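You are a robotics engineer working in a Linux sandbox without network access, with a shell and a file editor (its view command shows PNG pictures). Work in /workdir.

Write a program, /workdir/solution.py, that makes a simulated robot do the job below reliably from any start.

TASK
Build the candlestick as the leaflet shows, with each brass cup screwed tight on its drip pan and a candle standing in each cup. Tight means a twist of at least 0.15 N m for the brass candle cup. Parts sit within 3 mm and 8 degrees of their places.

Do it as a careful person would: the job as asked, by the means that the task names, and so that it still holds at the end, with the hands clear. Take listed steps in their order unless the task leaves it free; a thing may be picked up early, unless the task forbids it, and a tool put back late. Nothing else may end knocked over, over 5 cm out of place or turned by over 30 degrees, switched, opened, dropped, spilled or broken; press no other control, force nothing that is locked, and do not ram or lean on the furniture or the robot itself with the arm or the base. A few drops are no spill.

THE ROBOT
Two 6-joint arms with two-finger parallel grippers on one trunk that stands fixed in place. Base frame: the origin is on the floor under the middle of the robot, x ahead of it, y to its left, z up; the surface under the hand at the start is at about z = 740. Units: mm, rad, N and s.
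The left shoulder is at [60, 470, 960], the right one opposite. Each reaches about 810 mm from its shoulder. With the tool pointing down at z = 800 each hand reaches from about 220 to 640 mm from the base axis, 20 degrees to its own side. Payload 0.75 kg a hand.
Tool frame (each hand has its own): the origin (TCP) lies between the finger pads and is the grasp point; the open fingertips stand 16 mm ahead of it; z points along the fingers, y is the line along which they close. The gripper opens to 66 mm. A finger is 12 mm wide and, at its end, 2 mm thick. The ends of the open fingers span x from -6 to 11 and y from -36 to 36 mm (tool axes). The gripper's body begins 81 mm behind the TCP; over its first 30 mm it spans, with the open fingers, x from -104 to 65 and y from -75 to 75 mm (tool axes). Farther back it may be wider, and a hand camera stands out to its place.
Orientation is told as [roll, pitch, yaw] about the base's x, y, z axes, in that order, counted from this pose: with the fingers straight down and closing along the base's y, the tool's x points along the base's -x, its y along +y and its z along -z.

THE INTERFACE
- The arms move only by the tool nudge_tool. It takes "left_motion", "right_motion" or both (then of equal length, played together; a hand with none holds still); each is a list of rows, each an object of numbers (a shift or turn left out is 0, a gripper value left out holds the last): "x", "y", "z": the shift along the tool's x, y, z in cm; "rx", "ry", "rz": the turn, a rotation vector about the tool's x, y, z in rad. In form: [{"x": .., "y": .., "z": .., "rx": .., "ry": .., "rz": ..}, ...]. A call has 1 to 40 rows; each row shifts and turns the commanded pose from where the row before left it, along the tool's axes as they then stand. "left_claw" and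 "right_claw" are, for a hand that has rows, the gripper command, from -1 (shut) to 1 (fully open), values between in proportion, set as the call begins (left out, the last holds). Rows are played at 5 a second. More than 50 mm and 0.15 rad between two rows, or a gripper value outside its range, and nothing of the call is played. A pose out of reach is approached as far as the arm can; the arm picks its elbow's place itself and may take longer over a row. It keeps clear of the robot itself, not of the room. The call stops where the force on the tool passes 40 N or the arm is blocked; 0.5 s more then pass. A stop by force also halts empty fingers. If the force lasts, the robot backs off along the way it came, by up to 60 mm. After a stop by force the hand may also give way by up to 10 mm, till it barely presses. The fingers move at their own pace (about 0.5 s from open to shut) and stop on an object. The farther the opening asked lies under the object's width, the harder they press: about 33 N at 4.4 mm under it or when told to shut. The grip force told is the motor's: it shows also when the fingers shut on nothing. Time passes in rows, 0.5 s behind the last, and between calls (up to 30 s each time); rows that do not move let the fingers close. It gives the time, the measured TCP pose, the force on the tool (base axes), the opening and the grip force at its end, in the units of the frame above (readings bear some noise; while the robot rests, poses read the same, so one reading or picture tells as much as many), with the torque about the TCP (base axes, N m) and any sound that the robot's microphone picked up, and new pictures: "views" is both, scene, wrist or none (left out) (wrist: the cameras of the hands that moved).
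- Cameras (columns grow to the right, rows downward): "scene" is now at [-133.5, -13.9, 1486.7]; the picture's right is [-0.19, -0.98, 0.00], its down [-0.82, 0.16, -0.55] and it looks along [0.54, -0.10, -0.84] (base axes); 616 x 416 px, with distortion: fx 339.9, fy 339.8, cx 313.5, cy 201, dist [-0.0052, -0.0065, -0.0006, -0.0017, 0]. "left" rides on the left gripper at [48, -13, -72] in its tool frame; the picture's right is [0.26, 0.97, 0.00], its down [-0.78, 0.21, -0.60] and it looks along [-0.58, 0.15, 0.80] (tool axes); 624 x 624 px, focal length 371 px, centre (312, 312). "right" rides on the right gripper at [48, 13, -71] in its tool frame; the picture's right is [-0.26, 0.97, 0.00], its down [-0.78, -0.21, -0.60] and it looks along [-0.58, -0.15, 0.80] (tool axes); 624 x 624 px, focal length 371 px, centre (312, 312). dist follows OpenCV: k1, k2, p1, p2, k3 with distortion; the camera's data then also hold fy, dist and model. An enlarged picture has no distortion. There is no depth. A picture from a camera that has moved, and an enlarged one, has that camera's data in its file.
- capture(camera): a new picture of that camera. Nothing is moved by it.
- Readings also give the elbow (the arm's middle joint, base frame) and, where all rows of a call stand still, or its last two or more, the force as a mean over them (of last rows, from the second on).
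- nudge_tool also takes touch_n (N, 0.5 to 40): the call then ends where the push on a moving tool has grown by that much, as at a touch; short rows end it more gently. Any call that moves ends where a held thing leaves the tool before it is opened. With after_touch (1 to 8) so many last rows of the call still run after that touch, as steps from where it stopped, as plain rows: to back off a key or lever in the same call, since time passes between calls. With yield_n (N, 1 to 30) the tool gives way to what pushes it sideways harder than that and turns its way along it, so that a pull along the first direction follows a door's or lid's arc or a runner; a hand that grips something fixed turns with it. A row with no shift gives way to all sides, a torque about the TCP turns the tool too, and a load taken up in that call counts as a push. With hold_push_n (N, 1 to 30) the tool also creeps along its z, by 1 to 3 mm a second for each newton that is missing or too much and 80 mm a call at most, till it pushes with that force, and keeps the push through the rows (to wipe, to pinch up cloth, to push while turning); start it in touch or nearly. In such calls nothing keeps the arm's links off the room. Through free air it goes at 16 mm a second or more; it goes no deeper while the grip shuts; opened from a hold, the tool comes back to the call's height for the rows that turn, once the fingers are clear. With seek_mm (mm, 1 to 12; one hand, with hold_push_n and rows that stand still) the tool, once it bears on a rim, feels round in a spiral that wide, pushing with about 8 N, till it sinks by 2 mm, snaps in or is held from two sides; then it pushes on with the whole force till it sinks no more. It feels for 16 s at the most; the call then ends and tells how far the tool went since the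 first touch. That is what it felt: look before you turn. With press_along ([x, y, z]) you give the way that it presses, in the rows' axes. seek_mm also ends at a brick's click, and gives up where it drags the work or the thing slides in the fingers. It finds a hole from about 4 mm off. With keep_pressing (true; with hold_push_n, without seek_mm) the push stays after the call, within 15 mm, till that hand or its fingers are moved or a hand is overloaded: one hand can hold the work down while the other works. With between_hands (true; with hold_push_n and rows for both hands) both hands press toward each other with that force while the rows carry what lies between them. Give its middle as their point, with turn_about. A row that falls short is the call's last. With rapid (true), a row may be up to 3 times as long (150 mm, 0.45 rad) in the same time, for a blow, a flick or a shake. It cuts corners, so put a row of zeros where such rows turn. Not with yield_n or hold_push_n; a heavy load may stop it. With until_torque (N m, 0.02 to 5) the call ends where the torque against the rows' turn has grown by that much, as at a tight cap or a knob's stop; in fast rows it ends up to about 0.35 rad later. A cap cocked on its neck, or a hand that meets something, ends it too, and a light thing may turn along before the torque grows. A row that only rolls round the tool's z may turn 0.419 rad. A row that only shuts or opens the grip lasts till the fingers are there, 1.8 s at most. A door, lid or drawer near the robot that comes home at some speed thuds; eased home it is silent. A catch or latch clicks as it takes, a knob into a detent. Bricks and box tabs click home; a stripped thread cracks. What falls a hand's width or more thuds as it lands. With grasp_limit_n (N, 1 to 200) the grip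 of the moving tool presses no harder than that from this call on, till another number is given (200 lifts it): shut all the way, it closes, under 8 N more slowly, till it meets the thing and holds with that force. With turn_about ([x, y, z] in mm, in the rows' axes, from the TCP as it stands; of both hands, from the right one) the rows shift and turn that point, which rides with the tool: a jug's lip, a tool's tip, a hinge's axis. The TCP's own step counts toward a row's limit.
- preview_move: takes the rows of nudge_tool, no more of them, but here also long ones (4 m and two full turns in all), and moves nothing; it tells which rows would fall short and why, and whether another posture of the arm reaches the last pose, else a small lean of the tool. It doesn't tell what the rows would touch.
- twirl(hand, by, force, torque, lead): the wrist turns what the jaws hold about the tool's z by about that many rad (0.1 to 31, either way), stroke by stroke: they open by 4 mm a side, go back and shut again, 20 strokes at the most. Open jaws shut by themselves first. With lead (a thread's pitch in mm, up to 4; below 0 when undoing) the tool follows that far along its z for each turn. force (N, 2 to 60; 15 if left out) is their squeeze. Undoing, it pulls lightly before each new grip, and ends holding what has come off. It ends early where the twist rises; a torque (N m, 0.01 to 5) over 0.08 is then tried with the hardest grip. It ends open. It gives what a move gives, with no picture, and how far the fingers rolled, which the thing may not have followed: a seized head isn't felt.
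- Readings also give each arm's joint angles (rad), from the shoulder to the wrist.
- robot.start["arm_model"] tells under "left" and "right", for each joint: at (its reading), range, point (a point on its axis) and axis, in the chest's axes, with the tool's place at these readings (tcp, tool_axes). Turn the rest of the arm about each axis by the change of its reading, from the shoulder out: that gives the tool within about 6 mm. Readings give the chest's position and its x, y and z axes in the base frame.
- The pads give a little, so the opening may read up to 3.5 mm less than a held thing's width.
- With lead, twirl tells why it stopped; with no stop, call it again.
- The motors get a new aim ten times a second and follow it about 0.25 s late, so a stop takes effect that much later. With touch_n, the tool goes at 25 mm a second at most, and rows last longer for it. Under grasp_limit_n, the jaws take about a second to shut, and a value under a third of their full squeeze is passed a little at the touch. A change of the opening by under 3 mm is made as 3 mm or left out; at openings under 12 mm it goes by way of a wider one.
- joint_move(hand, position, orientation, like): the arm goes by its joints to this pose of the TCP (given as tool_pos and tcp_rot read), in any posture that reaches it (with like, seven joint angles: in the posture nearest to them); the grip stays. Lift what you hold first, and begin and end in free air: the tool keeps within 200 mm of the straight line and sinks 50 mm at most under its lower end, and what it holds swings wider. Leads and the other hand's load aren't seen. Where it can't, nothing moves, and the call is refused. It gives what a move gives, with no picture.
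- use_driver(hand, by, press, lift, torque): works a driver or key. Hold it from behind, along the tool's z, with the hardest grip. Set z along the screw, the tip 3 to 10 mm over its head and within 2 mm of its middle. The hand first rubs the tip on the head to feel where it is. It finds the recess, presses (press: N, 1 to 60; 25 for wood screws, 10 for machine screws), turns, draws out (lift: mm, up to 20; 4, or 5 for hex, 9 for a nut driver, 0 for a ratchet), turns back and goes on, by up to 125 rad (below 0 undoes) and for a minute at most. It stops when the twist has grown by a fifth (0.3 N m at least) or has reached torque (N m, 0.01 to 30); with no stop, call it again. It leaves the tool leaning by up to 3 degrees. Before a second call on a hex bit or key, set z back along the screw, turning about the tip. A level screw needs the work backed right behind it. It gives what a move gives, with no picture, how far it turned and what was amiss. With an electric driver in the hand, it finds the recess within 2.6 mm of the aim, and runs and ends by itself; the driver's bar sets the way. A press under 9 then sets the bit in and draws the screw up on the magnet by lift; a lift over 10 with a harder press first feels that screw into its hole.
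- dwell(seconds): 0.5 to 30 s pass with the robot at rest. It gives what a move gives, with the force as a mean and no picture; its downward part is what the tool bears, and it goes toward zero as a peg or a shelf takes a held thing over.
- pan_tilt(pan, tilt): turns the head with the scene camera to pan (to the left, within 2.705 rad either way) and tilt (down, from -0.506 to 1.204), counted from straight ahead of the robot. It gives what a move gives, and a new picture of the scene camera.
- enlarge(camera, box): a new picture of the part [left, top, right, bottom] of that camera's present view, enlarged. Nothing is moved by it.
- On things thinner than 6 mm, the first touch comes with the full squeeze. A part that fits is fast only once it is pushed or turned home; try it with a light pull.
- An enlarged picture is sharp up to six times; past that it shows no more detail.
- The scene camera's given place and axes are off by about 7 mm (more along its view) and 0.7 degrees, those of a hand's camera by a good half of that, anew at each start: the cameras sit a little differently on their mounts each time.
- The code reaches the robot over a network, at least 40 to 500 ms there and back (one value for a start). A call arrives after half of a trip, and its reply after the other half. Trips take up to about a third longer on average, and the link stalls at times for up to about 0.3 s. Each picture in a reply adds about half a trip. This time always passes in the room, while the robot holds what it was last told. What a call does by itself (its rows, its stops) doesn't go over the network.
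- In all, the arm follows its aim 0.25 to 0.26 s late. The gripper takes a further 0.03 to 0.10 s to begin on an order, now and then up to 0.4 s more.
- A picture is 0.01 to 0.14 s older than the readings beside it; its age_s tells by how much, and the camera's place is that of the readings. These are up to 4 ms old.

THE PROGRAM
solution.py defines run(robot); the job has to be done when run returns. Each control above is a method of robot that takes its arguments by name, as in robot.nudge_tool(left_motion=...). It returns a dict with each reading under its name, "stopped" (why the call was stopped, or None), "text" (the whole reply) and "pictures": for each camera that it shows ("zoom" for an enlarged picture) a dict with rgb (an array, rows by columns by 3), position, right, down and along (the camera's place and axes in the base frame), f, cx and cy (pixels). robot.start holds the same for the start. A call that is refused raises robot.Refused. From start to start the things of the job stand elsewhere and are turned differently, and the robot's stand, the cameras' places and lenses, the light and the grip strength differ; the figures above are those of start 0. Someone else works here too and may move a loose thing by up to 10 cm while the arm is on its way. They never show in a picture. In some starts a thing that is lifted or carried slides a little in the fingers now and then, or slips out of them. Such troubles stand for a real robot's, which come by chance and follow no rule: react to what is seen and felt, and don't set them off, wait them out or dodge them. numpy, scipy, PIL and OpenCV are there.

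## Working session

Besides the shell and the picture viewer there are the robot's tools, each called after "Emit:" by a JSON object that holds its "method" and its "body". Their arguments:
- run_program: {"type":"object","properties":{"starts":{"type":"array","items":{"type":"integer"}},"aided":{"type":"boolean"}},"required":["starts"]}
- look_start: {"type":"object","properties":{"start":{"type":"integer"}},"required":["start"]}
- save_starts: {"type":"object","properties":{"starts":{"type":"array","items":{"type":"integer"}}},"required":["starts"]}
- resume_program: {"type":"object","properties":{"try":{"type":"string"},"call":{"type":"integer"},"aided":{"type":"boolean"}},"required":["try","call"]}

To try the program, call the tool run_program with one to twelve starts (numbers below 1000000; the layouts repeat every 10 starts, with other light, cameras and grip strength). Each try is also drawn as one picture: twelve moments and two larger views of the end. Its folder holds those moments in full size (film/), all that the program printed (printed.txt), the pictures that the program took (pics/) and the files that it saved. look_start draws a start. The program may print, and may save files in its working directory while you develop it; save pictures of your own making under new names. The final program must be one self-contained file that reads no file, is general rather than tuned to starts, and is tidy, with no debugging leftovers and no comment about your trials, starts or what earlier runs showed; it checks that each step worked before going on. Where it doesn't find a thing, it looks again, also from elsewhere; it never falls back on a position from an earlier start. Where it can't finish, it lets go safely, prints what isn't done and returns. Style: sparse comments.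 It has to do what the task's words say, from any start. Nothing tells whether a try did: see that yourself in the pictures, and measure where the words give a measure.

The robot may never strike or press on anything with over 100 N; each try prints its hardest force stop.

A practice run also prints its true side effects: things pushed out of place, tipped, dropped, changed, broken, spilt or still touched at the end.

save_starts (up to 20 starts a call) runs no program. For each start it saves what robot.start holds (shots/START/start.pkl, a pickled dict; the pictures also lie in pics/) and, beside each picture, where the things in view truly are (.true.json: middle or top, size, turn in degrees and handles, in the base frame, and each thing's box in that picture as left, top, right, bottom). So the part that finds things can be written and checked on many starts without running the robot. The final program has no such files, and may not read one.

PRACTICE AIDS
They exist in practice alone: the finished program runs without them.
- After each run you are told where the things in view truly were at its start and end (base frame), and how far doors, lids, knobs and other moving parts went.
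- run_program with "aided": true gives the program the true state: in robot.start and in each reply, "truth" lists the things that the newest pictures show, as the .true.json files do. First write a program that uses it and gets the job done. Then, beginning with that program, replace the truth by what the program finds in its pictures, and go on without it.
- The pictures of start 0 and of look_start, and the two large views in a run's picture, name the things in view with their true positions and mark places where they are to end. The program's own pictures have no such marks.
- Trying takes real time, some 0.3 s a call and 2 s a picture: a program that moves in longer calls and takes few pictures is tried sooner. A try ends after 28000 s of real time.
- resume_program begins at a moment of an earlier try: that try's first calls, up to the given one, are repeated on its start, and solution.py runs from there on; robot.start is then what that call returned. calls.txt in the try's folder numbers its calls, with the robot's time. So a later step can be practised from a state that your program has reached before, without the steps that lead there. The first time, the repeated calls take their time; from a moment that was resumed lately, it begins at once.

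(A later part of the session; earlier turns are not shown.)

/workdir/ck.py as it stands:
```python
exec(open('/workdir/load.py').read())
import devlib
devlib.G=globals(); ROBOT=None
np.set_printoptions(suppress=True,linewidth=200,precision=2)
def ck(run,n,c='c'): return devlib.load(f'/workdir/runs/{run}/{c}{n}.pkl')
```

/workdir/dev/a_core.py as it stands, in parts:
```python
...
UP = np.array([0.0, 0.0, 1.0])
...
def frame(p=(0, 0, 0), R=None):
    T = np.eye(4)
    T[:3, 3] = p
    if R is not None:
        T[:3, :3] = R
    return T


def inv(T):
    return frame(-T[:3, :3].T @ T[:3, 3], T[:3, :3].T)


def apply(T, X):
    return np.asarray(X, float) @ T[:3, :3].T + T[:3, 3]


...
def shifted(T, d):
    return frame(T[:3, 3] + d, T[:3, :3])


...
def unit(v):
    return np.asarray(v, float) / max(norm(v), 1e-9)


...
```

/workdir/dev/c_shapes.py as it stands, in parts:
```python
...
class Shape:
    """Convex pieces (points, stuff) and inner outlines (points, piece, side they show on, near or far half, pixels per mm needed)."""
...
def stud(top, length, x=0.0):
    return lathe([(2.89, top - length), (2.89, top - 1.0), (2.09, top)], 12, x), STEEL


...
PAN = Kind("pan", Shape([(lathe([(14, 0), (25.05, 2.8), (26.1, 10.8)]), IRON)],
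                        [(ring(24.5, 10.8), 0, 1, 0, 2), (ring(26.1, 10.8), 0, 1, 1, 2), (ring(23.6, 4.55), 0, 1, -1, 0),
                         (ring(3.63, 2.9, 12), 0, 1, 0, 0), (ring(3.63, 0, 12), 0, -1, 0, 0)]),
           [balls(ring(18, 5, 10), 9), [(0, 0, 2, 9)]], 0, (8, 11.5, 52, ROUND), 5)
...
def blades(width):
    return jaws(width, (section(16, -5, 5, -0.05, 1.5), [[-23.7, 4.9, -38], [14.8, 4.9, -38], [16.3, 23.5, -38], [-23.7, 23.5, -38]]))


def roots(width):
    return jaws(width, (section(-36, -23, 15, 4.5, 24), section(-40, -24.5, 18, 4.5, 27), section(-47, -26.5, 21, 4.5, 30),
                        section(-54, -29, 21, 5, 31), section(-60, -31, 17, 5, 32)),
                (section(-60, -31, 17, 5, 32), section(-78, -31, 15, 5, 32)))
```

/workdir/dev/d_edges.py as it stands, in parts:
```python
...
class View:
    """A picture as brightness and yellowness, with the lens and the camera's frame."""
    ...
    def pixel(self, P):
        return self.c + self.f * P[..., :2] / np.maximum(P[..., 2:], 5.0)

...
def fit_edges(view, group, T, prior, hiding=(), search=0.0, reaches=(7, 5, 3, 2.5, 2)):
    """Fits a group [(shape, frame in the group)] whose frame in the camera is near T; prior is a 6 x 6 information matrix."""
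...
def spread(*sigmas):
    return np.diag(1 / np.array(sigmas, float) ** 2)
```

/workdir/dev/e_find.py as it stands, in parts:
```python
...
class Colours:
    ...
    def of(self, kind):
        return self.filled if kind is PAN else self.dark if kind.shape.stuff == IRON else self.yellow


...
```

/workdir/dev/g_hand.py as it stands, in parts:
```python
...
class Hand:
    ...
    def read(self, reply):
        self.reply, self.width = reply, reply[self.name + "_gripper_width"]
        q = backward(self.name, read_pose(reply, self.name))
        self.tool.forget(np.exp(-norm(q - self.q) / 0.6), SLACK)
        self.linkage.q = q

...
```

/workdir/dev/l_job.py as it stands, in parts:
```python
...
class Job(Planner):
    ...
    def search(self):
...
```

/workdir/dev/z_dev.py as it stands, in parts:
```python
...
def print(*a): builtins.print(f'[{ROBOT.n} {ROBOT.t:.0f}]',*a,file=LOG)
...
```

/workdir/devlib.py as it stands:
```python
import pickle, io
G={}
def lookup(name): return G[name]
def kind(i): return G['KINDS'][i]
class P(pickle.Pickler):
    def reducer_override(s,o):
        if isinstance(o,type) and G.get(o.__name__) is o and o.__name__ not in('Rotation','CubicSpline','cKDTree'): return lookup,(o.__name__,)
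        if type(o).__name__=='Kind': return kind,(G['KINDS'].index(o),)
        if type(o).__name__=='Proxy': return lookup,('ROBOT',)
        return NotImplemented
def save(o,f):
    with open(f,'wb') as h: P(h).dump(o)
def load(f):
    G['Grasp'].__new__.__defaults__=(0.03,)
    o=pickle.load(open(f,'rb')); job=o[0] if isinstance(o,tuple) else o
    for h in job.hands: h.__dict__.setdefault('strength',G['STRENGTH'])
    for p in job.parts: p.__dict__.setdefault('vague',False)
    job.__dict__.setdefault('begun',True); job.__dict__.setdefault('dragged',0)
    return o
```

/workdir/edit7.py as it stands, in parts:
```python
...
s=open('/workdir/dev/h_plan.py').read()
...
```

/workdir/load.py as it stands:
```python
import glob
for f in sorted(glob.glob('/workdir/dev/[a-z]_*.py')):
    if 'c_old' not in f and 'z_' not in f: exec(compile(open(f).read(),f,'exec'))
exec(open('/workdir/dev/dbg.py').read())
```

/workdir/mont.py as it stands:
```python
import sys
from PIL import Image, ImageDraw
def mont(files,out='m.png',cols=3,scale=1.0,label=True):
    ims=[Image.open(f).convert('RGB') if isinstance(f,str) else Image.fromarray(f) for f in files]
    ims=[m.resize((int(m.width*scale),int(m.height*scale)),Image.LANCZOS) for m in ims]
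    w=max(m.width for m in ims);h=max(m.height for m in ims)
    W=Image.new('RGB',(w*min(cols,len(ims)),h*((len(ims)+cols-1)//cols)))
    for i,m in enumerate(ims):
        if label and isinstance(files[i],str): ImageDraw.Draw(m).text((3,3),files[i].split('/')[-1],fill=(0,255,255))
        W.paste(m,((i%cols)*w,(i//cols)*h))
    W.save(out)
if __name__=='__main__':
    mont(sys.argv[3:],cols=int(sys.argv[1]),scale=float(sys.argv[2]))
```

```bash
cd /workdir; cat > sp.py <<'E'
exec(open('ck.py').read())
import pickle,os,json
rows=pickle.load(open('pf.pkl','rb'))
out=[]
for r in rows:
    if r[0]=='foo': continue
    L=open(f'runs/{r[2]}/log.txt',errors='ignore').read().split('\n')
    n=int(r[3]); pk=[l for l in L if 'PICK' in l and int(l[1:].split()[0])<n][-1]
    name=pk.split('PICK ')[1].split()[0]; c=int(pk[1:].split()[0])
    cs=max(int(f[1:-4]) for f in os.listdir(f'runs/{r[2]}') if f[0]=='c' and f.endswith('.pkl') and int(f[1:-4])<=n)
    job=ck(r[2],cs); hand=[h for h in job.hands if h.name==name][0]
    p=f'runs/{r[2]}/pics/{n:03d}_{name}'
    pic=json.load(open(p+'.json')); pic['rgb']=cv2.imread(p+'.png')[...,::-1]
    view=View.of(pic)
    tool=inv(hand.camera.local)
    R=view.T[:3,:3].T
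    T=frame(apply(tool,(0,0,11.5))-R@(UP*8),R)
    fing=[(blades(49.6),tool),(roots(49.6),tool)]
    fit=max((fit_edges(view,[(PAN.shape,np.eye(4))],shifted(T,(0,0,dz)),spread(5,5,5,.08,.08,.003),fing,30,(9,6,4,3,2)) for dz in(-4,0,4)),key=lambda f:f.share)
    out.append((r,view.rgb,view.f,view.c,fit.T,fit.share,tool))
pickle.dump(out,open('sp.pkl','wb'))
E
python3 sp.py
cat > sp2.py <<'E'
exec(open('ck.py').read())
import pickle
STUD=Shape([stud(12.7,9.5)])
tiles=[]
for r,rgb,f,c,T,sh,tool in pickle.load(open('sp.pkl','rb')):
    view=View(rgb,f,*c,np.eye(4))
    hid=[(PAN.shape,T),(blades(49.6),tool),(roots(49.6),tool)]
    g=fit_edges(view,[(STUD,np.eye(4))],T,spread(0.7,0.7,1.5,0.03,0.03,0.003),hid,0,(5,3,2))
    eye=unit(inv(T)[:3,3])
    c=view.pixel(apply(T,UP*6)).astype(int)
    t=cv2.resize(view.rgb[c[1]-36:c[1]+36,c[0]-36:c[0]+36],(144,144),interpolation=cv2.INTER_CUBIC).copy()
    cv2.putText(t,'%.2f/%d o%.0f'%(g.share,g.points,np.degrees(np.arccos(eye[2]))),(2,14),0,.5,(0,255,0) if r[1] else (255,0,0),1)
    cv2.putText(t,'%s %s z%.1f'%(r[2][-2:],r[3],r[7][2]),(2,140),0,.45,(255,255,0),1); tiles.append(t)
while len(tiles)%10: tiles.append(tiles[0]*0)
cv2.imwrite('m.png',np.vstack([np.hstack(tiles[i:i+10]) for i in range(0,len(tiles),10)])[...,::-1])
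E
python3 sp2.py
```

```text
Traceback (most recent call last):
  File "/workdir/sp.py", line 13, in <module>
    pic=json.load(open(p+'.json')); pic['rgb']=cv2.imread(p+'.png')[...,::-1]
                  ~~~~^^^^^^^^^^^
FileNotFoundError: [Errno 2] No such file or directory: 'runs/035_start30/pics/379_left.json'
Traceback (most recent call last):
  File "/workdir/sp2.py", line 5, in <module>
    for r,rgb,f,c,T,sh,tool in pickle.load(open('sp.pkl','rb')):
                                           ~~~~^^^^^^^^^^^^^^^
FileNotFoundError: [Errno 2] No such file or directory: 'sp.pkl'
```

View /workdir/m.png

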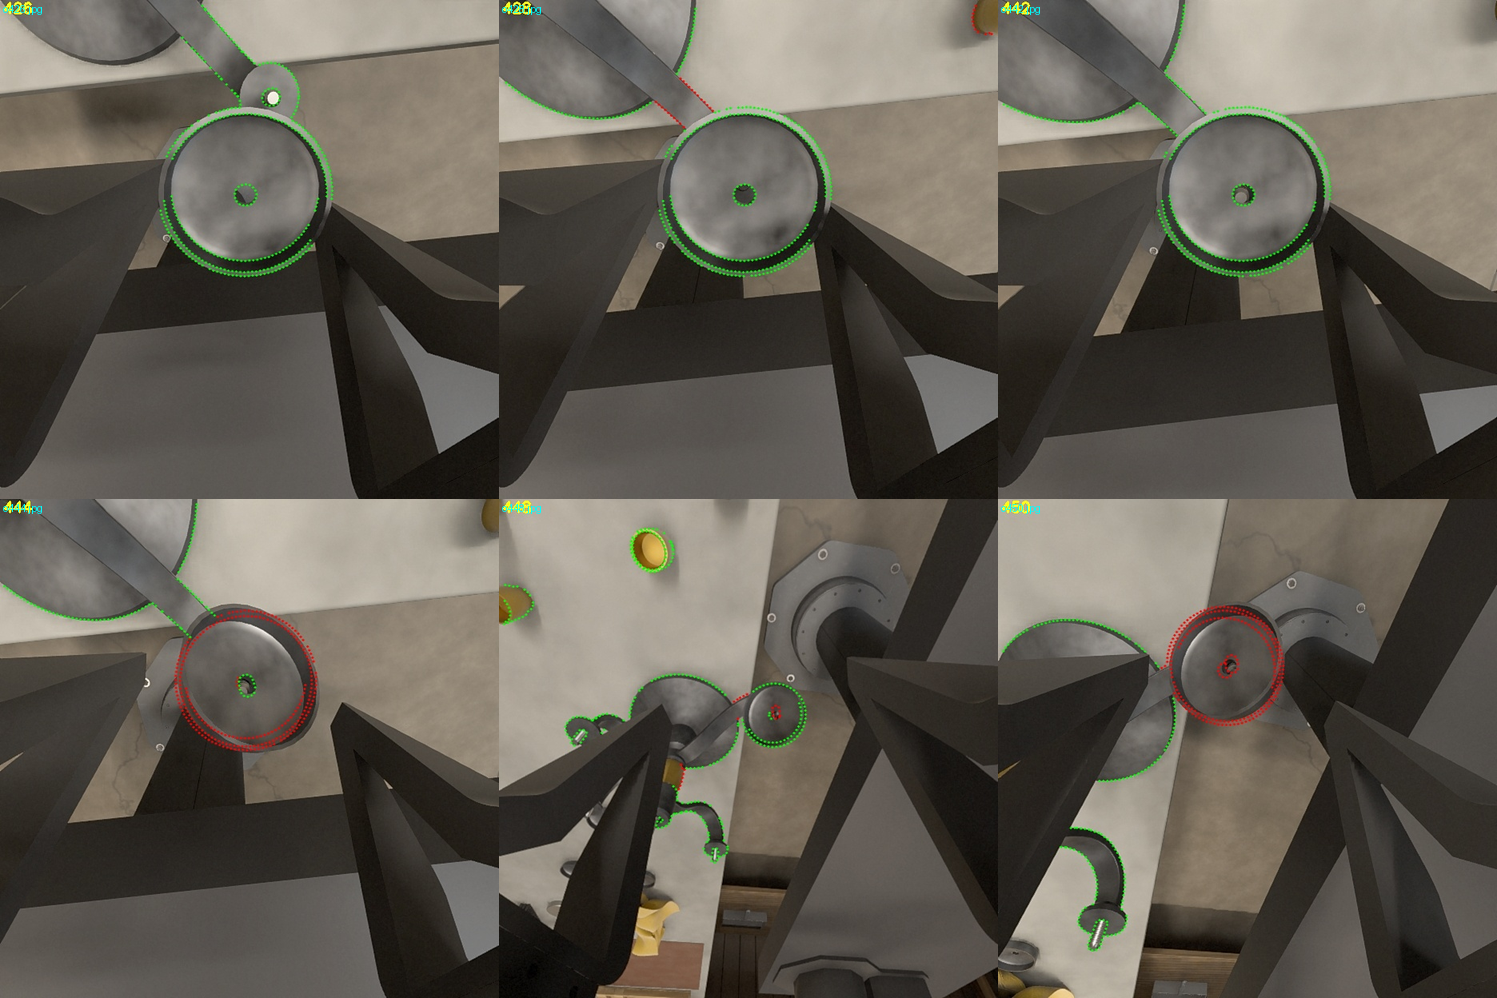

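```bash
cd /workdir; ls runs/035_start30/pics | wc -l; ls runs/035_start30/pics | tail -5; ls runs/035_start30/pics | grep -E '^3[67]' | tr '\n' ' '; echo; ls runs/037_start55/pics | wc -l;  ls runs/037_start55/pics | tr '\n' ' ' | cut -c1-100;  ls runs/037_start55/pics | grep png | tail -12| tr '\n' ' '
```

```text
406
985_right.png
991_right.json
991_right.png
993_right.json
993_right.png
366_left.json 366_left.png 368_left.json 368_left.png 
230
000_left.json 000_left.png 000_right.json 000_right.png 000_scene.json 000_scene.png 004_scene.json 
514_left.png 516_left.png 518_left.png 524_left.png 527_left.png 537_left.png 539_left.png 541_left.png 547_left.png 549_left.png 564_left.png 566_left.png 
```

```bash
cd /workdir; cat > sp.py <<'E'
exec(open('ck.py').read())
import pickle,os,json
rows=pickle.load(open('pf.pkl','rb'))
out=[]
for r in rows:
    if r[0]=='foo': continue
    L=open(f'runs/{r[2]}/log.txt',errors='ignore').read().split('\n')
    n=int(r[3]); pk=[l for l in L if 'PICK' in l and int(l[1:].split()[0])<n][-1]
    name=pk.split('PICK ')[1].split()[0]; c=int(pk[1:].split()[0])
    cs=max(int(f[1:-4]) for f in os.listdir(f'runs/{r[2]}') if f[0]=='c' and f.endswith('.pkl') and int(f[1:-4])<=n)
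    job=ck(r[2],cs); hand=[h for h in job.hands if h.name==name][0]
    nums=sorted(int(f.split('_')[0]) for f in os.listdir(f'runs/{r[2]}/pics') if f.endswith(name+'.png'))
    for m,pos in ((max(k for k in nums if k<n),0),(min(k for k in nums if k>n),1)):
        p=f'runs/{r[2]}/pics/{m:03d}_{name}'
        pic=json.load(open(p+'.json')); pic['rgb']=cv2.imread(p+'.png')[...,::-1]
        view=View.of(pic)
        tool=inv(hand.camera.local)
        R=view.T[:3,:3].T
        T=frame(apply(tool,(0,0,11.5))-R@(UP*(8+20*pos)),R)
        fing=[(blades(65 if pos else 49.6),tool),(roots(65 if pos else 49.6),tool)]
        fit=max((fit_edges(view,[(PAN.shape,np.eye(4))],shifted(T,(0,0,dz)),spread(5,5,5,.08,.08,.003),fing,30,(9,6,4,3,2)) for dz in(-4,0,4)),key=lambda f:f.share)
        if fit.share>0.5: out.append((r,pos,view.rgb,view.f,view.c,fit.T,fit.share,fing[0][1]))
pickle.dump(out,open('sp.pkl','wb'))
E
python3 sp.py
cat > sp2.py <<'E'
exec(open('ck.py').read())
import pickle
STUD=Shape([stud(12.7,9.5)])
tiles=[]
for r,pos,rgb,f,c,T,sh,tool in sorted(pickle.load(open('sp.pkl','rb')),key=lambda o:o[1]):
    view=View(rgb,f,*c,np.eye(4))
    g=fit_edges(view,[(STUD,np.eye(4))],T,spread(0.5,0.5,1,0.02,0.02,0.003),[],0,(4,3,2))
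    eye=unit(inv(T)[:3,3])
    c=view.pixel(apply(T,UP*6)).astype(int)
    t=cv2.resize(view.rgb[c[1]-33:c[1]+33,c[0]-33:c[0]+33],(110,110),interpolation=cv2.INTER_CUBIC).copy()
    cv2.putText(t,'%.2f/%d o%.0f'%(g.share,g.points,np.degrees(np.arccos(eye[2]))),(2,14),0,.45,(0,255,0) if pos else (255,60,60),1)
    tiles.append(t)
while len(tiles)%14: tiles.append(tiles[0]*0)
cv2.imwrite('m.png',np.vstack([np.hstack(tiles[i:i+14]) for i in range(0,len(tiles),14)])[...,::-1])
E
python3 sp2.py
```

```text
(no output)
```

View /workdir/m.png

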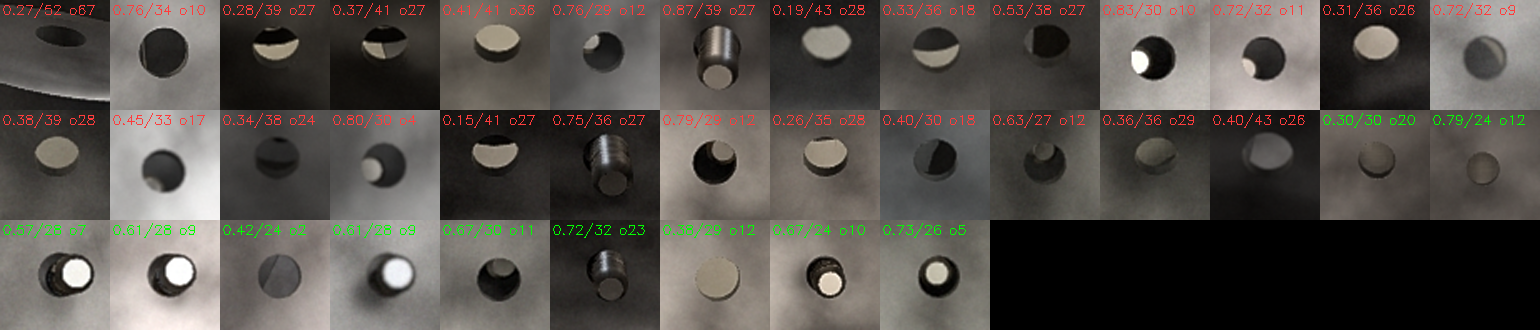

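```bash
cd /workdir; awk -F'[][ ]' '$2>=668 && $2<=730' runs/037_start43/log.txt | cut -c1-220 | head -70
```

```text
[668 1278]   look r cup0.90/150 d[-5.1  2.7  0.2] r[-0.1  0.1 -4.7] sho0.00! lon0.96 foo0.81 pan0.95 pan0.80 spa0.94! bal0.00!
[669 1279]   seated (array([ 0.2,  0.1, -0. ]), array([0.1, 0. , 0. ]))
[669 1279] STEP cpu 83 wall 2932 rss 223
[669 1279] PICK right cup rest 0 [ 439.9 -173.8  757.2] open 43.5 tilt 0 q [ 0.7 -0.7  1.3 -0.1  0.9  0.2]
[670 1283]   look r cup0.87/141 d[-0.1 -0.1 -0. ] r[-0.  0.  0.] cup0.91 pan0.83 can0.00! rac1.00 can0.98
[677 1292]   sink True -0.6,-0.7,5.3 -1.5,-1.8,1.5 1.3,0.3,0.5 -0.4,-0.8,0.5 0.0,-0.4,0.8 1.3,1.1,0.9 0.7,0.3,0.6 Fz 2.0
[678 1293]   grip 0 -> 26.2 25.5
[679 1295] SCREW [254.2  -6.9 821.1]
[681 1305]   look r cup0.95/123 d[1.2 1.2 0.8] r[ 0.3 -0.  -0. ] lon0.90/19 d[ 0.7 -0.3  5.3] r[ 2.9  5.5 -0.7] e[-2.2  0.3  6.6]y-1 pan0.95
[683 1308]   offset [-0.8 -1.1 21.4]
[683 1308]   look r cup0.97/123 d[0.2 0.1 0.3] r[ 0.1  0.  -0.1] lon0.93/25 d[ 0.9 -0.  -3.1] r[-3.  -6.1  0.5] e[-1.4 -0.2  3.7]y-0 sho0.00! foo0.82 pan0.31!
[683 1308]   offset [ 4.3 -0.4 38.7]
[685 1311]   offset [-0.3  1.3 23.9]
[685 1311]   look r cup0.97/123 d[0.1 0.1 0.2] r[ 0.1 -0.  -0. ] lon0.86/19 d[-0.3  0.6 -0.5] r[-0.4  0.1  0.1] e[-1.7  0.4  3.4]y-0 sho0.00! foo0.79 pan0.86
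[685 1311]   offset [ 0.3  0.9 24.6]
[694 1323]   sink True 0.6,0.8,12.8 0.6,0.5,10.0 0.4,-0.4,5.0 0.2,-0.7,3.5 -0.8,-1.2,-0.4 0.8,-0.0,0.8 0.5,0.9,0.0 -0.6,-1.7,-0.2 0.2,0.4,0.0 0.0,-0.6,-1.0 Fz -2.0
[700 1330]   sink True 0.0,-0.5,5.0 -0.0,0.4,4.7 0.2,0.7,4.2 1.3,1.8,3.3 0.5,0.9,2.8 0.4,0.7,2.5 -0.2,0.2,0.3 Fz 7.0
[703 1334]   sink True -0.2,0.3,2.7 -0.2,0.1,1.8 -0.0,0.5,1.3 -0.3,0.4,0.3 Fz 9.1
[704 1338]   roll 5.38 -> 2.68 M 0.02 
[704 1338]   look r cup0.95/123 d[ 0.  -0.1  0.1] r[-0.3 -0.   0. ] lon0.00! sho0.00! foo1.00 pan0.41! pan0.00! cup0.00! bal0.00!
[704 1338]   offset [1.6 0.9 1.7]
[705 1340]   grip 36 -> 36.1 0.0
[706 1343]   roll -5.39 -> -2.68 M 0.01 
[706 1343]   look r cup0.10!/17 d[-1.5 -6.1  1.8] r[-0.6  1.1  3.4] lon0.47! foo0.08! pan0.70
[706 1343] Trying again: the cup is not seen on its stud.
[706 1343] STEP cpu 85 wall 3041 rss 223
[706 1343] RECOVER right None
[714 1352]   adopt: unknown []
[714 1352] INSPECT cup [252.7 -13.2 823.5]
[714 1352] PEER [253.1 -12.9 844.2] (0.0,)
[715 1360]   look r cup0.26!/29 d[-0.8 -0.8 -1.2] r[-0.9  0.2  1.3] sho0.97 lon0.96 foo0.95 cup0.85 pan1.00 pan1.00 pan0.67
[715 1360] PEER [252.4 -13.4 842.9] (0.9,)
[716 1362]   look r cup0.16!/19 d[-0.3 -0.4 -0.1] r[0.1 0.1 0.1] sho0.00! lon0.88 cup0.97 foo0.88 pan0.85 pan0.98 spa0.93!
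[716 1362] PEER [252.2 -13.7 842.8] (-0.9,)
[717 1367]   look r cup0.22!/27 d[ 0.3  0.  -0. ] r[0.1 0.1 0.1] lon0.00! sho1.00 pan0.76 foo1.00 pan0.92 cup0.97 pan1.00
[717 1367] Trying again: the cup is not on the candlestick.
[717 1367] STEP cpu 88 wall 3079 rss 223
[717 1367] RECOVER right None
[724 1371]   adopt: unknown ['cup']
[724 1371] PEER [252.4 -13.8 842.9] (0,)
[725 1381]   look r sho1.00 lon0.88 foo0.95 cup0.87 pan1.00 pan1.00 pan0.80
[725 1381]   adopt: unknown []
[725 1381] PICK left cup rest 1 [307.5  56.5 753.3] open 35.5 tilt 24 q [-1.1 -0.8  1.7  0.3  0.2 -0.4]
[728 1390]   look l cup0.00!/0 d[ 0.1 -0.2 -0. ] r[-0.  0.  0.] lon0.82 pan0.00! foo0.88 sho0.71 pan0.77 cup0.13! pan0.68
[728 1390]   adopt: unknown ['cup']
[728 1390] Trying again: the cup is not where it was.
[728 1390] STEP cpu 94 wall 3115 rss 223
[728 1390] RECOVER left None
```

```bash
cd /workdir; python3 mont.py 3 0.8 runs/037_start43/o681.jpg runs/037_start43/o683.jpg runs/037_start43/o685.jpg runs/037_start43/o704.jpg runs/037_start43/o706.jpg runs/037_start43/o715.jpg
```

```text
(no output)
```

View /workdir/m.png

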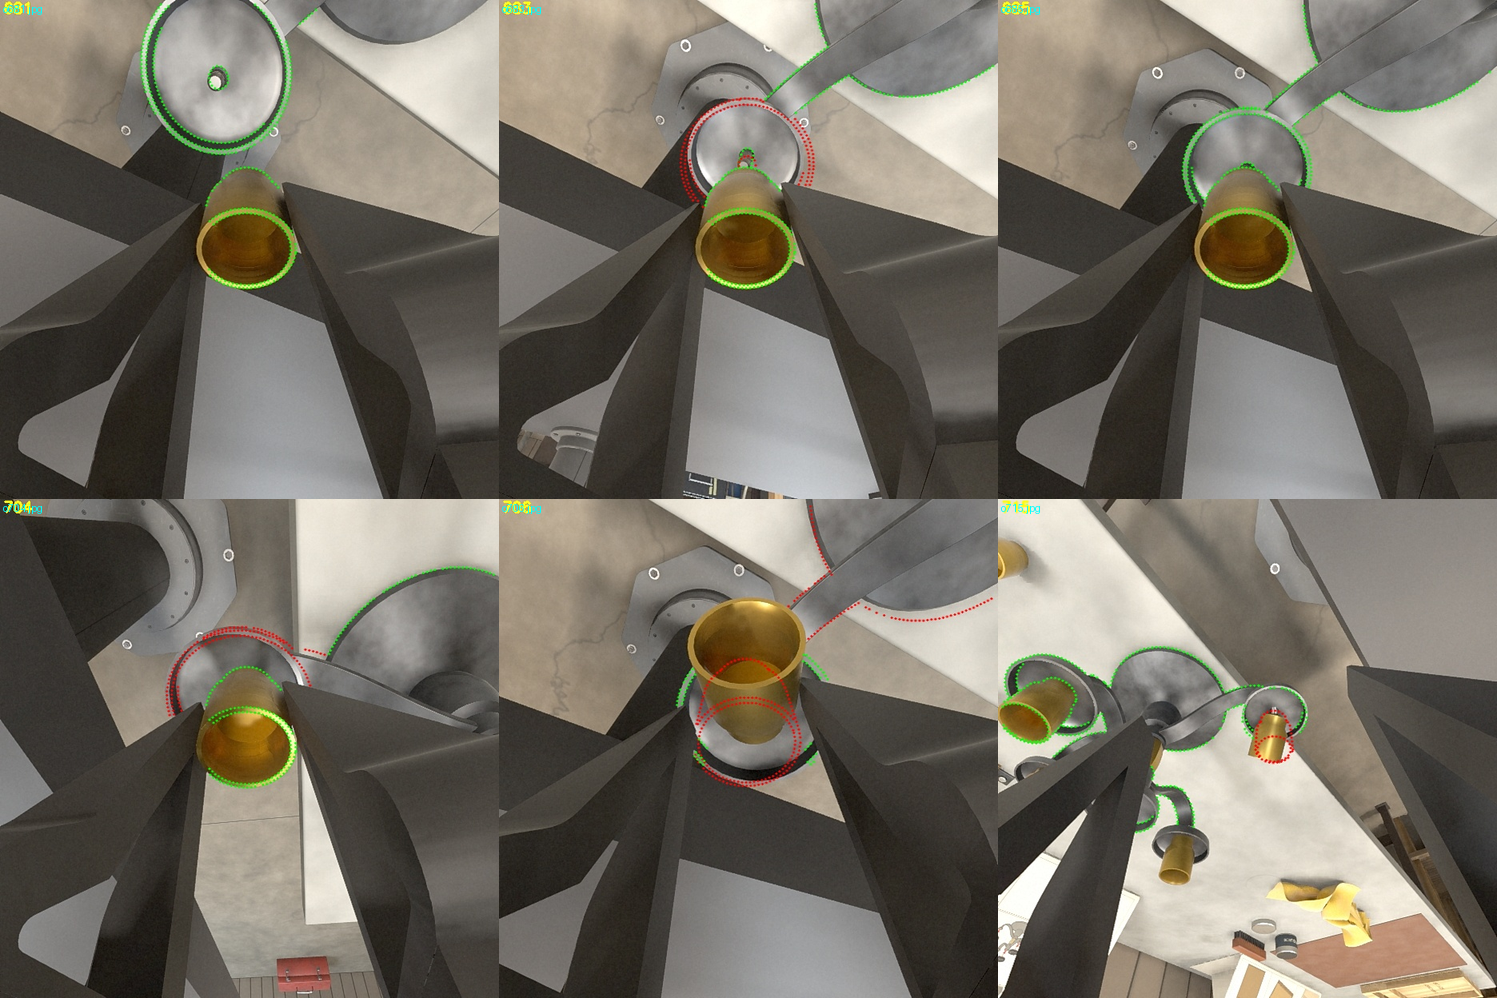

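```bash
cd /workdir; cat > cs.py <<'E'
import re,glob,sys
rows=[]
for f in sorted(glob.glob('runs/03[57]_start*/log.txt')):
    L=open(f,errors='ignore').read().split('\n')
    for i,l in enumerate(L):
        if 'SCREW' in l:
            j=i+1
            while j<len(L) and 'STEP' not in L[j]: j+=1
            blk=L[i:j]
            z=float(re.findall(r'[-\d.]+',l.split('SCREW')[1])[2])
            g=[k for k,x in enumerate(blk) if ' grip 36' in x]
            if not g: continue
            pre=blk[:g[0]]
            sinks=[x for x in pre if ' sink ' in x]
            offs=[x for x in pre if 'offset' in x]
            looks=[x for x in pre if ' look ' in x]
            ok=any('seated' in x for x in blk) and not any('Trying' in x for x in blk)
            car='lon' if z<830 else 'sho' if z<880 else 'foo'
            m=re.search(r'pan([\d.]+!?)',looks[-1])
            o=[float(v) for v in re.findall(r'[-\d.]+',offs[-1].split('offset')[1])]
            strokes=sum(' grip 0' in x for x in blk)
            rows.append((car,int(ok),f[5:8]+f[14:16],looks[-1].split()[0][1:],len(sinks),''.join(s.split()[3][0] for s in sinks[1:]),[float(s.split()[-1]) for s in sinks[-2:]],o[2],m and m.group(1),strokes))
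import pickle; pickle.dump(rows,open('cs.pkl','wb'))
for r in sorted(rows):
    if r[2][:3]=='037' : print(*r)
E
python3 cs.py
```

```text
foo 1 03750 777 3 TF [7.4, 14.8] 3.6 0.90 4
foo 1 03751 932 3 TF [6.1, 8.6] 3.8 0.90 4
foo 1 03752 854 3 TF [1.0, -0.1] 4.4 0.93 4
foo 1 03753 809 3 TF [3.2, 10.1] 3.8 0.84 4
foo 1 03754 801 3 TF [-1.1, 9.4] 4.5 0.90 4
foo 1 03756 757 3 TF [0.6, -1.2] 4.3 0.99 4
foo 1 03757 843 3 TF [0.7, 8.4] 3.7 0.90 4
foo 1 03758 842 3 TF [4.7, 7.2] 4.4 0.89 4
lon 0 03743 704 3 TT [7.0, 9.1] 1.7 0.41! 0
lon 1 03743 542 3 TT [1.6, 0.5] 1.9 0.86 4
lon 1 03750 511 3 TT [1.6, 5.0] 3.1 0.77 4
lon 1 03750 568 3 TT [2.5, 4.5] 2.8 0.87 4
lon 1 03751 553 3 TT [2.7, 3.9] 3.4 0.83 4
lon 1 03751 663 3 TT [2.4, 3.2] 2.3 0.85 4
lon 1 03752 592 3 TT [2.0, 0.5] 2.9 0.85 4
lon 1 03752 648 3 TT [3.2, 3.2] 3.2 0.82 4
lon 1 03753 546 3 TT [0.3, 3.9] 1.7 0.77 4
lon 1 03753 697 3 TT [2.2, 6.4] 3.2 0.87 4
lon 1 03754 566 3 TT [2.0, 2.8] 3.1 0.92 4
lon 1 03754 614 3 TT [2.5, 2.9] 3.2 0.78 4
lon 1 03756 525 3 TT [2.4, 4.8] 2.6 0.91 4
lon 1 03756 581 3 TT [2.1, 5.6] 2.7 0.83 4
lon 1 03757 564 3 TT [2.4, 4.3] 3.1 0.86 4
lon 1 03757 613 3 TT [1.4, 3.1] 3.1 0.93 4
lon 1 03758 581 3 TT [-0.9, -0.9] 3.7 0.84 4
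lon 1 03758 637 3 TT [3.5, 6.9] 3.5 0.82 4
lon 1 03759 530 3 TF [1.3, 0.6] 3.7 0.88 4
sho 0 03759 1167 3 TT [12.0, 10.5] 2.2 0.08! 0
sho 0 03759 582 3 TT [3.2, 1.6] 0.4 1.00 10
sho 1 03743 592 3 TT [0.6, 2.4] 4.2 0.86 4
sho 1 03743 642 3 TT [3.0, 2.2] 2.5 0.87 4
sho 1 03750 624 3 TT [2.2, 2.2] 3.2 0.80 4
sho 1 03750 687 3 TT [2.9, 5.8] 3.0 0.79 4
sho 1 03751 608 3 TT [3.0, 4.6] 2.9 0.86 4
sho 1 03751 716 3 TT [0.8, 0.1] 2.8 0.88 4
sho 1 03752 698 3 TT [-0.6, 4.1] 2.9 0.85 4
sho 1 03752 759 3 TT [0.0, -1.5] 3.1 0.88 4
sho 1 03753 602 3 TT [0.8, 3.6] 3.5 1.00 4
sho 1 03753 656 3 TT [2.4, 3.7] 3.0 0.84 4
sho 1 03754 664 3 TT [4.2, 6.2] 2.3 0.85 4
sho 1 03754 718 3 TT [4.3, 4.9] 4.4 0.77 4
sho 1 03756 628 3 TT [0.9, 5.1] 2.9 0.86 4
sho 1 03756 679 3 TT [2.4, 2.4] 2.0 0.86 4
sho 1 03757 659 3 TT [4.9, 1.9] 2.9 0.87 4
sho 1 03757 710 3 TT [2.4, 2.4] 3.1 0.79 4
sho 1 03758 685 3 TT [3.9, 3.1] 3.2 0.86 4
sho 1 03758 735 3 TT [1.3, 1.6] 2.5 0.89 4
```

```bash
cd /workdir; awk -F'[][ ]' '$2>=430 && $2<=500' runs/037_start59/log.txt | cut -c1-220 | grep -v offset | head -60
```

```text
[430 770]   grip 65 -> 65.5 0.1
[431 771]   look l pan0.77/181 d[-0.3 -0.6 -1.3] r[ 0.9  0.  -0.1] e[-0.4  0.2  1.8]t2 sho0.91 lon0.98 foo0.82 spa0.95 pan0.57! bal0.00! rac0.00!
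[432 772]   seated (array([-0.3,  0.1, -0. ]), array([-0.1, -0.2, -0. ]))
[432 772] STEP cpu 48 wall 1616 rss 180
[432 772] PICK left pan rest 0 [469.8 190.1 745.5] open 66 tilt 0 q [-0.6 -0.6  1.2  0.   1.   0.7]
[433 780]   look l pan0.78/212 d[ 0.3 -0.   0.4] r[-0.  0.  0.] e[-1.2  0.1  0.5] cup0.88 pan0.00! can1.00
[439 787]   sink True 0.8,0.5,9.4 -0.5,-0.2,4.0 -1.2,-0.0,-0.2 -1.3,0.2,-0.4 0.2,0.3,-0.5 Fz -1.0
[440 789]   grip 0 -> 51.2 24.0
[441 790] FIT pan [364.    6.1 865.1]
[442 792]   TEXT nudge_tool stopped in row 4 (left hand): the held thing left the tool; the commanded pose is now the measured one
[442 792] Trying again: the left hand was stopped: stopped in row 4 (left hand): the held thing left the tool; the commanded pose is now the measured one.
[442 792] STEP cpu 48 wall 1647 rss 180
[442 792] RECOVER left pan
[443 794]   grip 0 -> 0.0 13.1
[443 794] Trying again: the pan slipped out of the fingers.
[443 794] STEP cpu 48 wall 1649 rss 180
[443 794] RECOVER left None
[450 797]   adopt: unknown []
[450 797] PICK left pan rest 0 [568.5 165.2 745.4] open 66 tilt 10 q [-0.5 -0.3  0.6 -0.2  1.2 -2. ]
[451 804]   look l pan0.70/191 d[0.  0.2 0.3] r[0. 0. 0.] e[-1.5  1.2  0.4] pan0.92
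[459 814]   sink True 1.4,-0.5,11.7 2.7,-3.0,11.4 -2.0,0.9,3.4 0.7,-0.5,1.6 -0.1,1.1,-1.2 1.1,-1.1,1.1 0.2,-0.6,-0.6 Fz 3.4
[460 815]   grip 0 -> 50.1 24.6
[461 817] FIT pan [364.    6.1 865.1]
[462 820]   look l pan0.96/219 d[0.1 0.  1. ] r[0.1 0.  0.7] e[-1.3 -0.7  0.3]t1 sho0.85/33 d[-0.5  0.4  0.5] r[ 0.4 -0.   0.1] e[-0.4 -0.5 -0.1]y0t2 lon0.00! cup0.00! pan0.92
[464 822]   look l pan0.97/217 d[-0.  -0.   0.2] r[-0.  -0.   0.2] e[-0.8 -1.2  0.9]t1 sho0.00!/0 d[-0.1  0.  -0.1] r[ 0.  0. -0.] e[-0.4 -0.4 -0.1]y0t2 lon1.00 foo1.00 bal0.00! cup0.80 pan0.92
[471 831]   sink True -0.5,-1.1,9.1 0.2,1.7,3.5 -0.4,-0.8,2.7 -0.4,-1.0,-0.3 -1.4,0.8,-3.9 0.3,-0.8,-3.6 -0.5,0.2,-3.8 -0.2,-0.0,-3.7 Fz 0.0
[474 834]   sink True -0.2,-0.2,4.3 0.2,-0.4,4.4 0.6,-0.3,3.0 0.2,0.6,-2.4 Fz 2.0
[477 838]   sink True 0.2,0.5,6.1 0.2,0.3,3.8 0.3,0.4,1.5 0.4,0.3,0.8 Fz 4.7
[478 838]   look l pan0.98/207 d[-0.  -0.   0.1] r[-0.1  0.   0.1] e[-1.  -0.6  1.4]t1 sho0.75! lon0.00! foo1.00 cup0.79 pan0.93
[479 840]   grip 65 -> 65.0 0.0
[480 842]   look l pan0.90/231 d[ 0.6 -0.5 -0.3] r[-0.3  0.  -0.5] e[-0.6 -0.9  2.1] sho0.75! lon0.00! foo1.00 cup0.74 pan0.94
[481 843]   seated (array([-0.5,  0. , -0. ]), array([-0. ,  0.2, -0. ]))
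[481 843] STEP cpu 52 wall 1781 rss 200
[481 843] PICK left pan rest 0 [468.4 190.9 745.4] open 66 tilt 20 q [-0.7 -0.5  1.   0.4  1.2  0.9]
[482 850]   look l pan0.71/199 d[0.1 0.1 0.3] r[-0.  0. -0.] e[-0.7 -0.1  0.4] cup0.94
[482 850]   adopt: unknown []
[485 854]   sink True -0.4,-0.7,8.8 -0.4,0.4,4.4 0.3,0.7,-0.2 Fz 3.0
[486 856]   grip 0 -> 50.7 24.0
[487 857] FIT pan [359.8 -75.4 884.4]
[488 866]   look l pan0.94/177 d[-0.1 -0.8  0.9] r[0.2 0.2 0.2] e[-0.9 -0.3  1.3]t2 sho0.97/34 d[-0.   0.3 -0.5] r[-0.2 -0.2  0.1] e[-0.2  0.2 -0.3]y-0 lon0.87 foo0.90 pan0.95 spa0.00! pan1.00 pan0.78 bal0.00!
[490 869]   look l pan0.96/191 d[-0.  -0.1  0.2] r[-0.1  0.1  0.1] e[-0.5 -0.5  0.6]t1 sho0.83/30 d[-0.1 -0.3  0.4] r[-0.1  0.2  0. ] e[-0.2  0.2 -0.2]y-0 lon0.82 foo1.00 pan0.99 pan0.94 spa0.00! pan1.00 pan0.88
[496 876]   sink True -1.2,0.8,6.6 -0.6,0.2,3.8 0.6,-1.0,-0.2 -0.6,0.3,-1.7 0.6,-0.4,-1.7 -0.6,0.7,-3.3 -0.1,0.3,-3.7 Fz 0.3
[498 878]   sink True -0.1,0.2,4.3 0.5,-1.0,4.1 -0.0,0.0,-1.6 Fz 1.5
```

```bash
cd /workdir; awk -F'[][ ]' '$2>=400 && $2<=431' runs/037_start59/log.txt | cut -c1-220 | grep -v offset | head -30; echo ...; awk -F'[][ ]' '$2>=562 && $2<=600' runs/037_start59/log.txt | cut -c1-220 | grep -v offset | head -30
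```

```text
[400 724]   grip 65 -> 65.5 0.1
[401 725]   look l pan0.93/213 d[-0.1 -0.2  0.2] r[ 0.  -0.3  0.1] e[-0.4 -0.8  1.9] lon0.53! sho0.93 foo0.88 spa0.95 bal1.00! pan0.85! cup0.00!
[402 727]   seated (array([ 0., -0.,  0.]), array([ 0. , -0.4, -0. ]))
[402 727] STEP cpu 46 wall 1506 rss 180
[402 727] PICK left pan rest 0 [534.9  11.7 745.4] open 66 tilt 36 q [-0.7 -0.3  0.8 -0.6  0.7 -2.1]
[403 732]   look l pan0.67/185 d[ 0.2 -0.   0.2] r[-0.  0. -0.] e[-1.1  0.6  0.4] pan0.19!
[408 739]   sink True -0.3,-0.9,10.5 -0.5,-0.5,6.3 0.1,-0.2,2.3 0.1,-0.2,1.1 0.2,0.0,0.2 Fz 4.3
[409 741]   grip 0 -> 50.7 23.6
[410 742] FIT pan [ 356.3 -157.4  864.4]
[411 746]   look l pan0.83/180 d[-0.  -0.6  1.6] r[-0.6  0.4 -1.9] e[0.  0.3 1.1]t1 sho0.98/81 d[ 0.1 -0.2 -0.3] r[-0.   0.  -0.1] e[-0.1  0.3 -0.2]y1 lon0.96 foo0.89 spa0.00! pan0.00! pan0.00! bal0.00! cup0.71
[413 749]   look l pan0.86/189 d[0.  0.  0.1] r[-0.1  0.  -0.4] e[-0.2  0.6  1.9] sho0.95/63 d[-0.1 -0.1 -0.3] r[-0.1  0.  -0. ] e[-0.1  0.3 -0.2]y0 lon0.96 foo0.87 spa0.86 pan0.00! bal0.00! rac0.00! cup0.74
[422 760]   sink True -1.3,0.1,11.6 1.0,0.3,9.1 0.1,0.2,8.2 0.1,0.1,8.2 -0.3,0.6,2.6 -0.4,0.4,2.7 0.6,-1.2,0.1 -1.0,1.3,-3.9 -0.4,-1.2,-0.0 1.0,0.1,-1.1 Fz 1.1
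[424 762]   sink True 1.0,0.1,6.9 0.1,-0.5,6.2 -1.1,-0.0,-1.2 Fz 2.1
[428 767]   sink True -1.2,-0.0,7.3 -0.7,-0.5,6.5 -0.7,-0.3,3.5 -0.4,-0.9,1.5 -0.5,-0.7,0.5 Fz 3.6
[429 767]   look l pan0.82/169 d[-0.   0.3 -0. ] r[ 1.5  0.2 -0. ] e[-0.3  0.   1.2]t2 sho0.90 lon0.97 foo1.00 spa0.92 bal0.00! pan0.00! cup0.80
[430 770]   grip 65 -> 65.5 0.1
[431 771]   look l pan0.77/181 d[-0.3 -0.6 -1.3] r[ 0.9  0.  -0.1] e[-0.4  0.2  1.8]t2 sho0.91 lon0.98 foo0.82 spa0.95 pan0.57! bal0.00! rac0.00!
...
[562 1011]   look r cup0.83/138 d[-0.2 -0.2 -0.1] r[ 0.  0. -0.] rac1.00 can1.00 can0.00! can0.96
[566 1016]   sink True 0.3,0.5,9.9 0.1,0.5,6.7 -0.8,0.4,2.8 -0.4,-0.3,0.6 Fz 3.6
[567 1018]   grip 0 -> 26.6 24.1
[568 1019] SCREW [ 363.1 -157.7  868.4]
[570 1029]   look r cup0.98/126 d[0.2 0.1 0.9] r[ 0.   0.1 -0.4] sho0.47!/9 d[-0.2  0.3  0. ] r[0. 0. 0.] e[ 0.4 -0.8  0.4]y7 lon0.91 pan0.56! foo0.82! spa0.88 bal0.00! pan0.74 cup0.85
[572 1032]   look r cup0.89/118 d[0.1 0.  0.2] r[ 0.  -0.1 -0.1] sho0.00!/0 d[ 0.  0. -0.] r[-0.   0.4  2.1] e[ 0.5 -0.7  0.5]y9 lon0.95 foo0.91 pan0.51! pan1.00 spa0.79! bal0.00! pan0.00!
[574 1035]   look r cup0.88/118 d[0.1 0.  0.1] r[ 0.  -0.   0.1] sho0.00!/0 d[-0.2 -0.   0.1] r[0.  0.  0.7] e[ 0.3 -0.7  0.6]y10 lon0.93 foo0.89 pan0.52! pan1.00 spa0.95 bal0.00! pan0.72!
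[577 1039]   sink True -1.5,0.1,10.3 1.2,-1.5,6.4 -0.7,1.3,2.7 -0.2,0.0,0.6 Fz 1.8
[580 1042]   sink True -0.1,0.1,6.6 0.1,-0.1,5.1 -0.3,-0.5,3.0 -0.2,-0.2,-1.1 Fz 3.2
[581 1044]   sink True -0.2,-0.2,0.9 -0.0,-0.4,-0.1 Fz 1.6
[582 1048]   roll 5.46 -> 2.7 M 0.03 
[582 1048]   look r cup0.91/122 d[0.1 0.1 0.1] r[-0.   0.  -0.1] sho0.00! lon1.00! foo0.89 pan1.00 pan0.20! spa0.00! bal0.00!
[583 1050]   grip 36 -> 36.7 0.1
[584 1054]   roll -5.4 -> -2.69 M -0.0 
[584 1054]   look r cup0.82/136 d[ 1.8 -0.3 -4.9] r[ 1.9 -0.4  1.5] sho0.61! lon0.73! foo0.82 pan0.07! pan1.00 spa0.95 bal0.00!
[585 1055]   sink True -1.1,0.9,-0.6 -0.5,-0.5,-0.2 Fz -3.5
[586 1056]   grip 0 -> 25.8 24.0
[587 1062]   roll 5.4 -> 2.69 M 0.01 
[588 1064]   grip 36 -> 35.8 0.0
[589 1067]   roll -5.4 -> -2.69 M -0.02 
[589 1067]   look r cup0.82/137 d[ 1.1 -1.7 -1.1] r[ 0.8 -0.2  1.8] sho0.23! lon0.64! foo0.88 pan0.08! pan1.00 spa0.90 bal0.00!
[593 1072]   sink True -1.1,1.1,1.8 0.2,1.5,2.3 0.5,1.4,1.9 1.0,-0.1,1.0 0.5,0.2,0.7 Fz 2.4
[594 1074]   grip 0 -> 25.8 24.2
[595 1082]   roll 5.41 -> 2.69 M -0.02 
[596 1083]   grip 36 -> 35.8 0.2
[597 1086]   roll -5.4 -> -2.68 M -0.0 
[597 1086]   look r cup0.76/123 d[-0.8 -3.6 -1. ] r[ 1.   0.2 -0.8] sho0.23! lon0.53! foo0.16! pan0.04! pan0.27! spa0.70! bal0.00!
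[598 1088]   sink True -0.8,3.3,-0.0 0.2,0.9,0.1 Fz -1.8
[599 1090]   grip 0 -> 26.6 24.0
[600 1097]   roll 5.39 -> 2.69 M 0.01 
```

```bash
cd /workdir; python3 mont.py 3 0.8 runs/037_start59/o429.jpg runs/037_start59/o431.jpg runs/037_start59/o490.jpg runs/037_start59/o570.jpg runs/037_start59/o572.jpg runs/037_start59/o584.jpg; awk -F'[][ ]' '$2>=499 && $2<=562' runs/037_start59/log.txt | grep -E "look|SCREW|PICK"| cut -c1-200
```

```text
[502 882]   look l pan0.98/184 d[-0.  -0.   0.1] r[0.  0.  0.1] e[-0.6 -0.3  0.5] sho0.86 lon0.87 foo0.78 pan0.89 spa0.00! pan1.00 bal0.00!
[504 885]   look l pan0.96/204 d[ 0.2 -0.5  0.2] r[ 0.  0. -0.] e[-0.6  0.2  1. ] sho0.89 lon0.81 foo0.89 pan0.96 pan0.90 spa0.00! pan1.00
[505 887] PICK right cup rest 0 [ 435.5 -429.   757.3] open 43.5 tilt 0 q [ 0.1 -0.9  1.8 -0.1  0.7 -1.2]
[507 895]   look r cup0.79/129 d[-0.3 -0.4 -0.1] r[-0.  0.  0.] rac1.00 can0.97 cup0.85 cup0.00! cup0.00! can0.00! lon0.93!
[514 904] SCREW [478.1 -82.8 819.6]
[515 910]   look r cup0.89/118 d[1.1 0.3 0.9] r[ 0.1 -0.4 -0. ] lon0.85!/11 d[-0.  -0.1  0. ] r[ 0.1  0.  -0. ] e[0.4 0.6 0.9]y0 sho0.93 foo0.76 pan0.52! pan0.81 pan0.85 pan0.00! spa1.00
[517 913]   look r cup0.94/126 d[0.2 0.  0.3] r[ 0.  -0.1 -0. ] lon0.00!/0 d[0.4 0.1 0.2] r[0.  0.3 0.1] e[0.7 0.6 0.8]y0 sho0.85 pan0.97 foo0.64 pan0.63 pan0.00! pan0.47! spa0.93
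[530 932]   look r cup0.98/128 d[0.  0.1 0.3] r[-0.1  0.2  0.1] lon0.69! sho0.00! foo0.72 pan0.88 spa0.94! pan0.00! bal0.00!
[532 936]   look r cup0.87/149 d[0.7 0.5 0.1] r[-0.   0.1  0.3] lon0.00! pan0.95 sho0.17! foo0.12! pan0.00! pan0.00! spa0.42!
[537 954]   look r cup0.87/152 d[0.1 0.3 0.1] r[ 0.  -0.2  0.9] lon0.00! sho0.14! pan0.93 foo0.12! pan0.00! pan0.00! pan0.62
[541 968]   look r cup0.86/146 d[ 0.4  0.1 -0.8] r[0.1 0.  0.2] lon0.00! sho0.39! pan0.96 foo0.14! pan0.00! pan0.54! spa0.40!
[547 987]   look r cup0.83/144 d[-0.7 -2.8 -0.4] r[-0.1 -0.2 -1.3] lon0.00! pan0.95 sho0.20! foo0.21! pan0.00! spa0.45! pan0.00!
[560 1006]   look r cup0.95/154 d[-1.  -2.7  0.3] r[-0.2 -0.  -1.4] sho0.00! lon1.00! foo0.87 pan0.79 bal0.00! rac0.99 cup0.00!
[561 1008] PICK right cup rest 0 [ 434.7 -338.7  757.2] open 43.5 tilt 0 q [ 0.4 -0.9  1.7 -0.   0.7  0.8]
[562 1011]   look r cup0.83/138 d[-0.2 -0.2 -0.1] r[ 0.  0. -0.] rac1.00 can1.00 can0.00! can0.96
```

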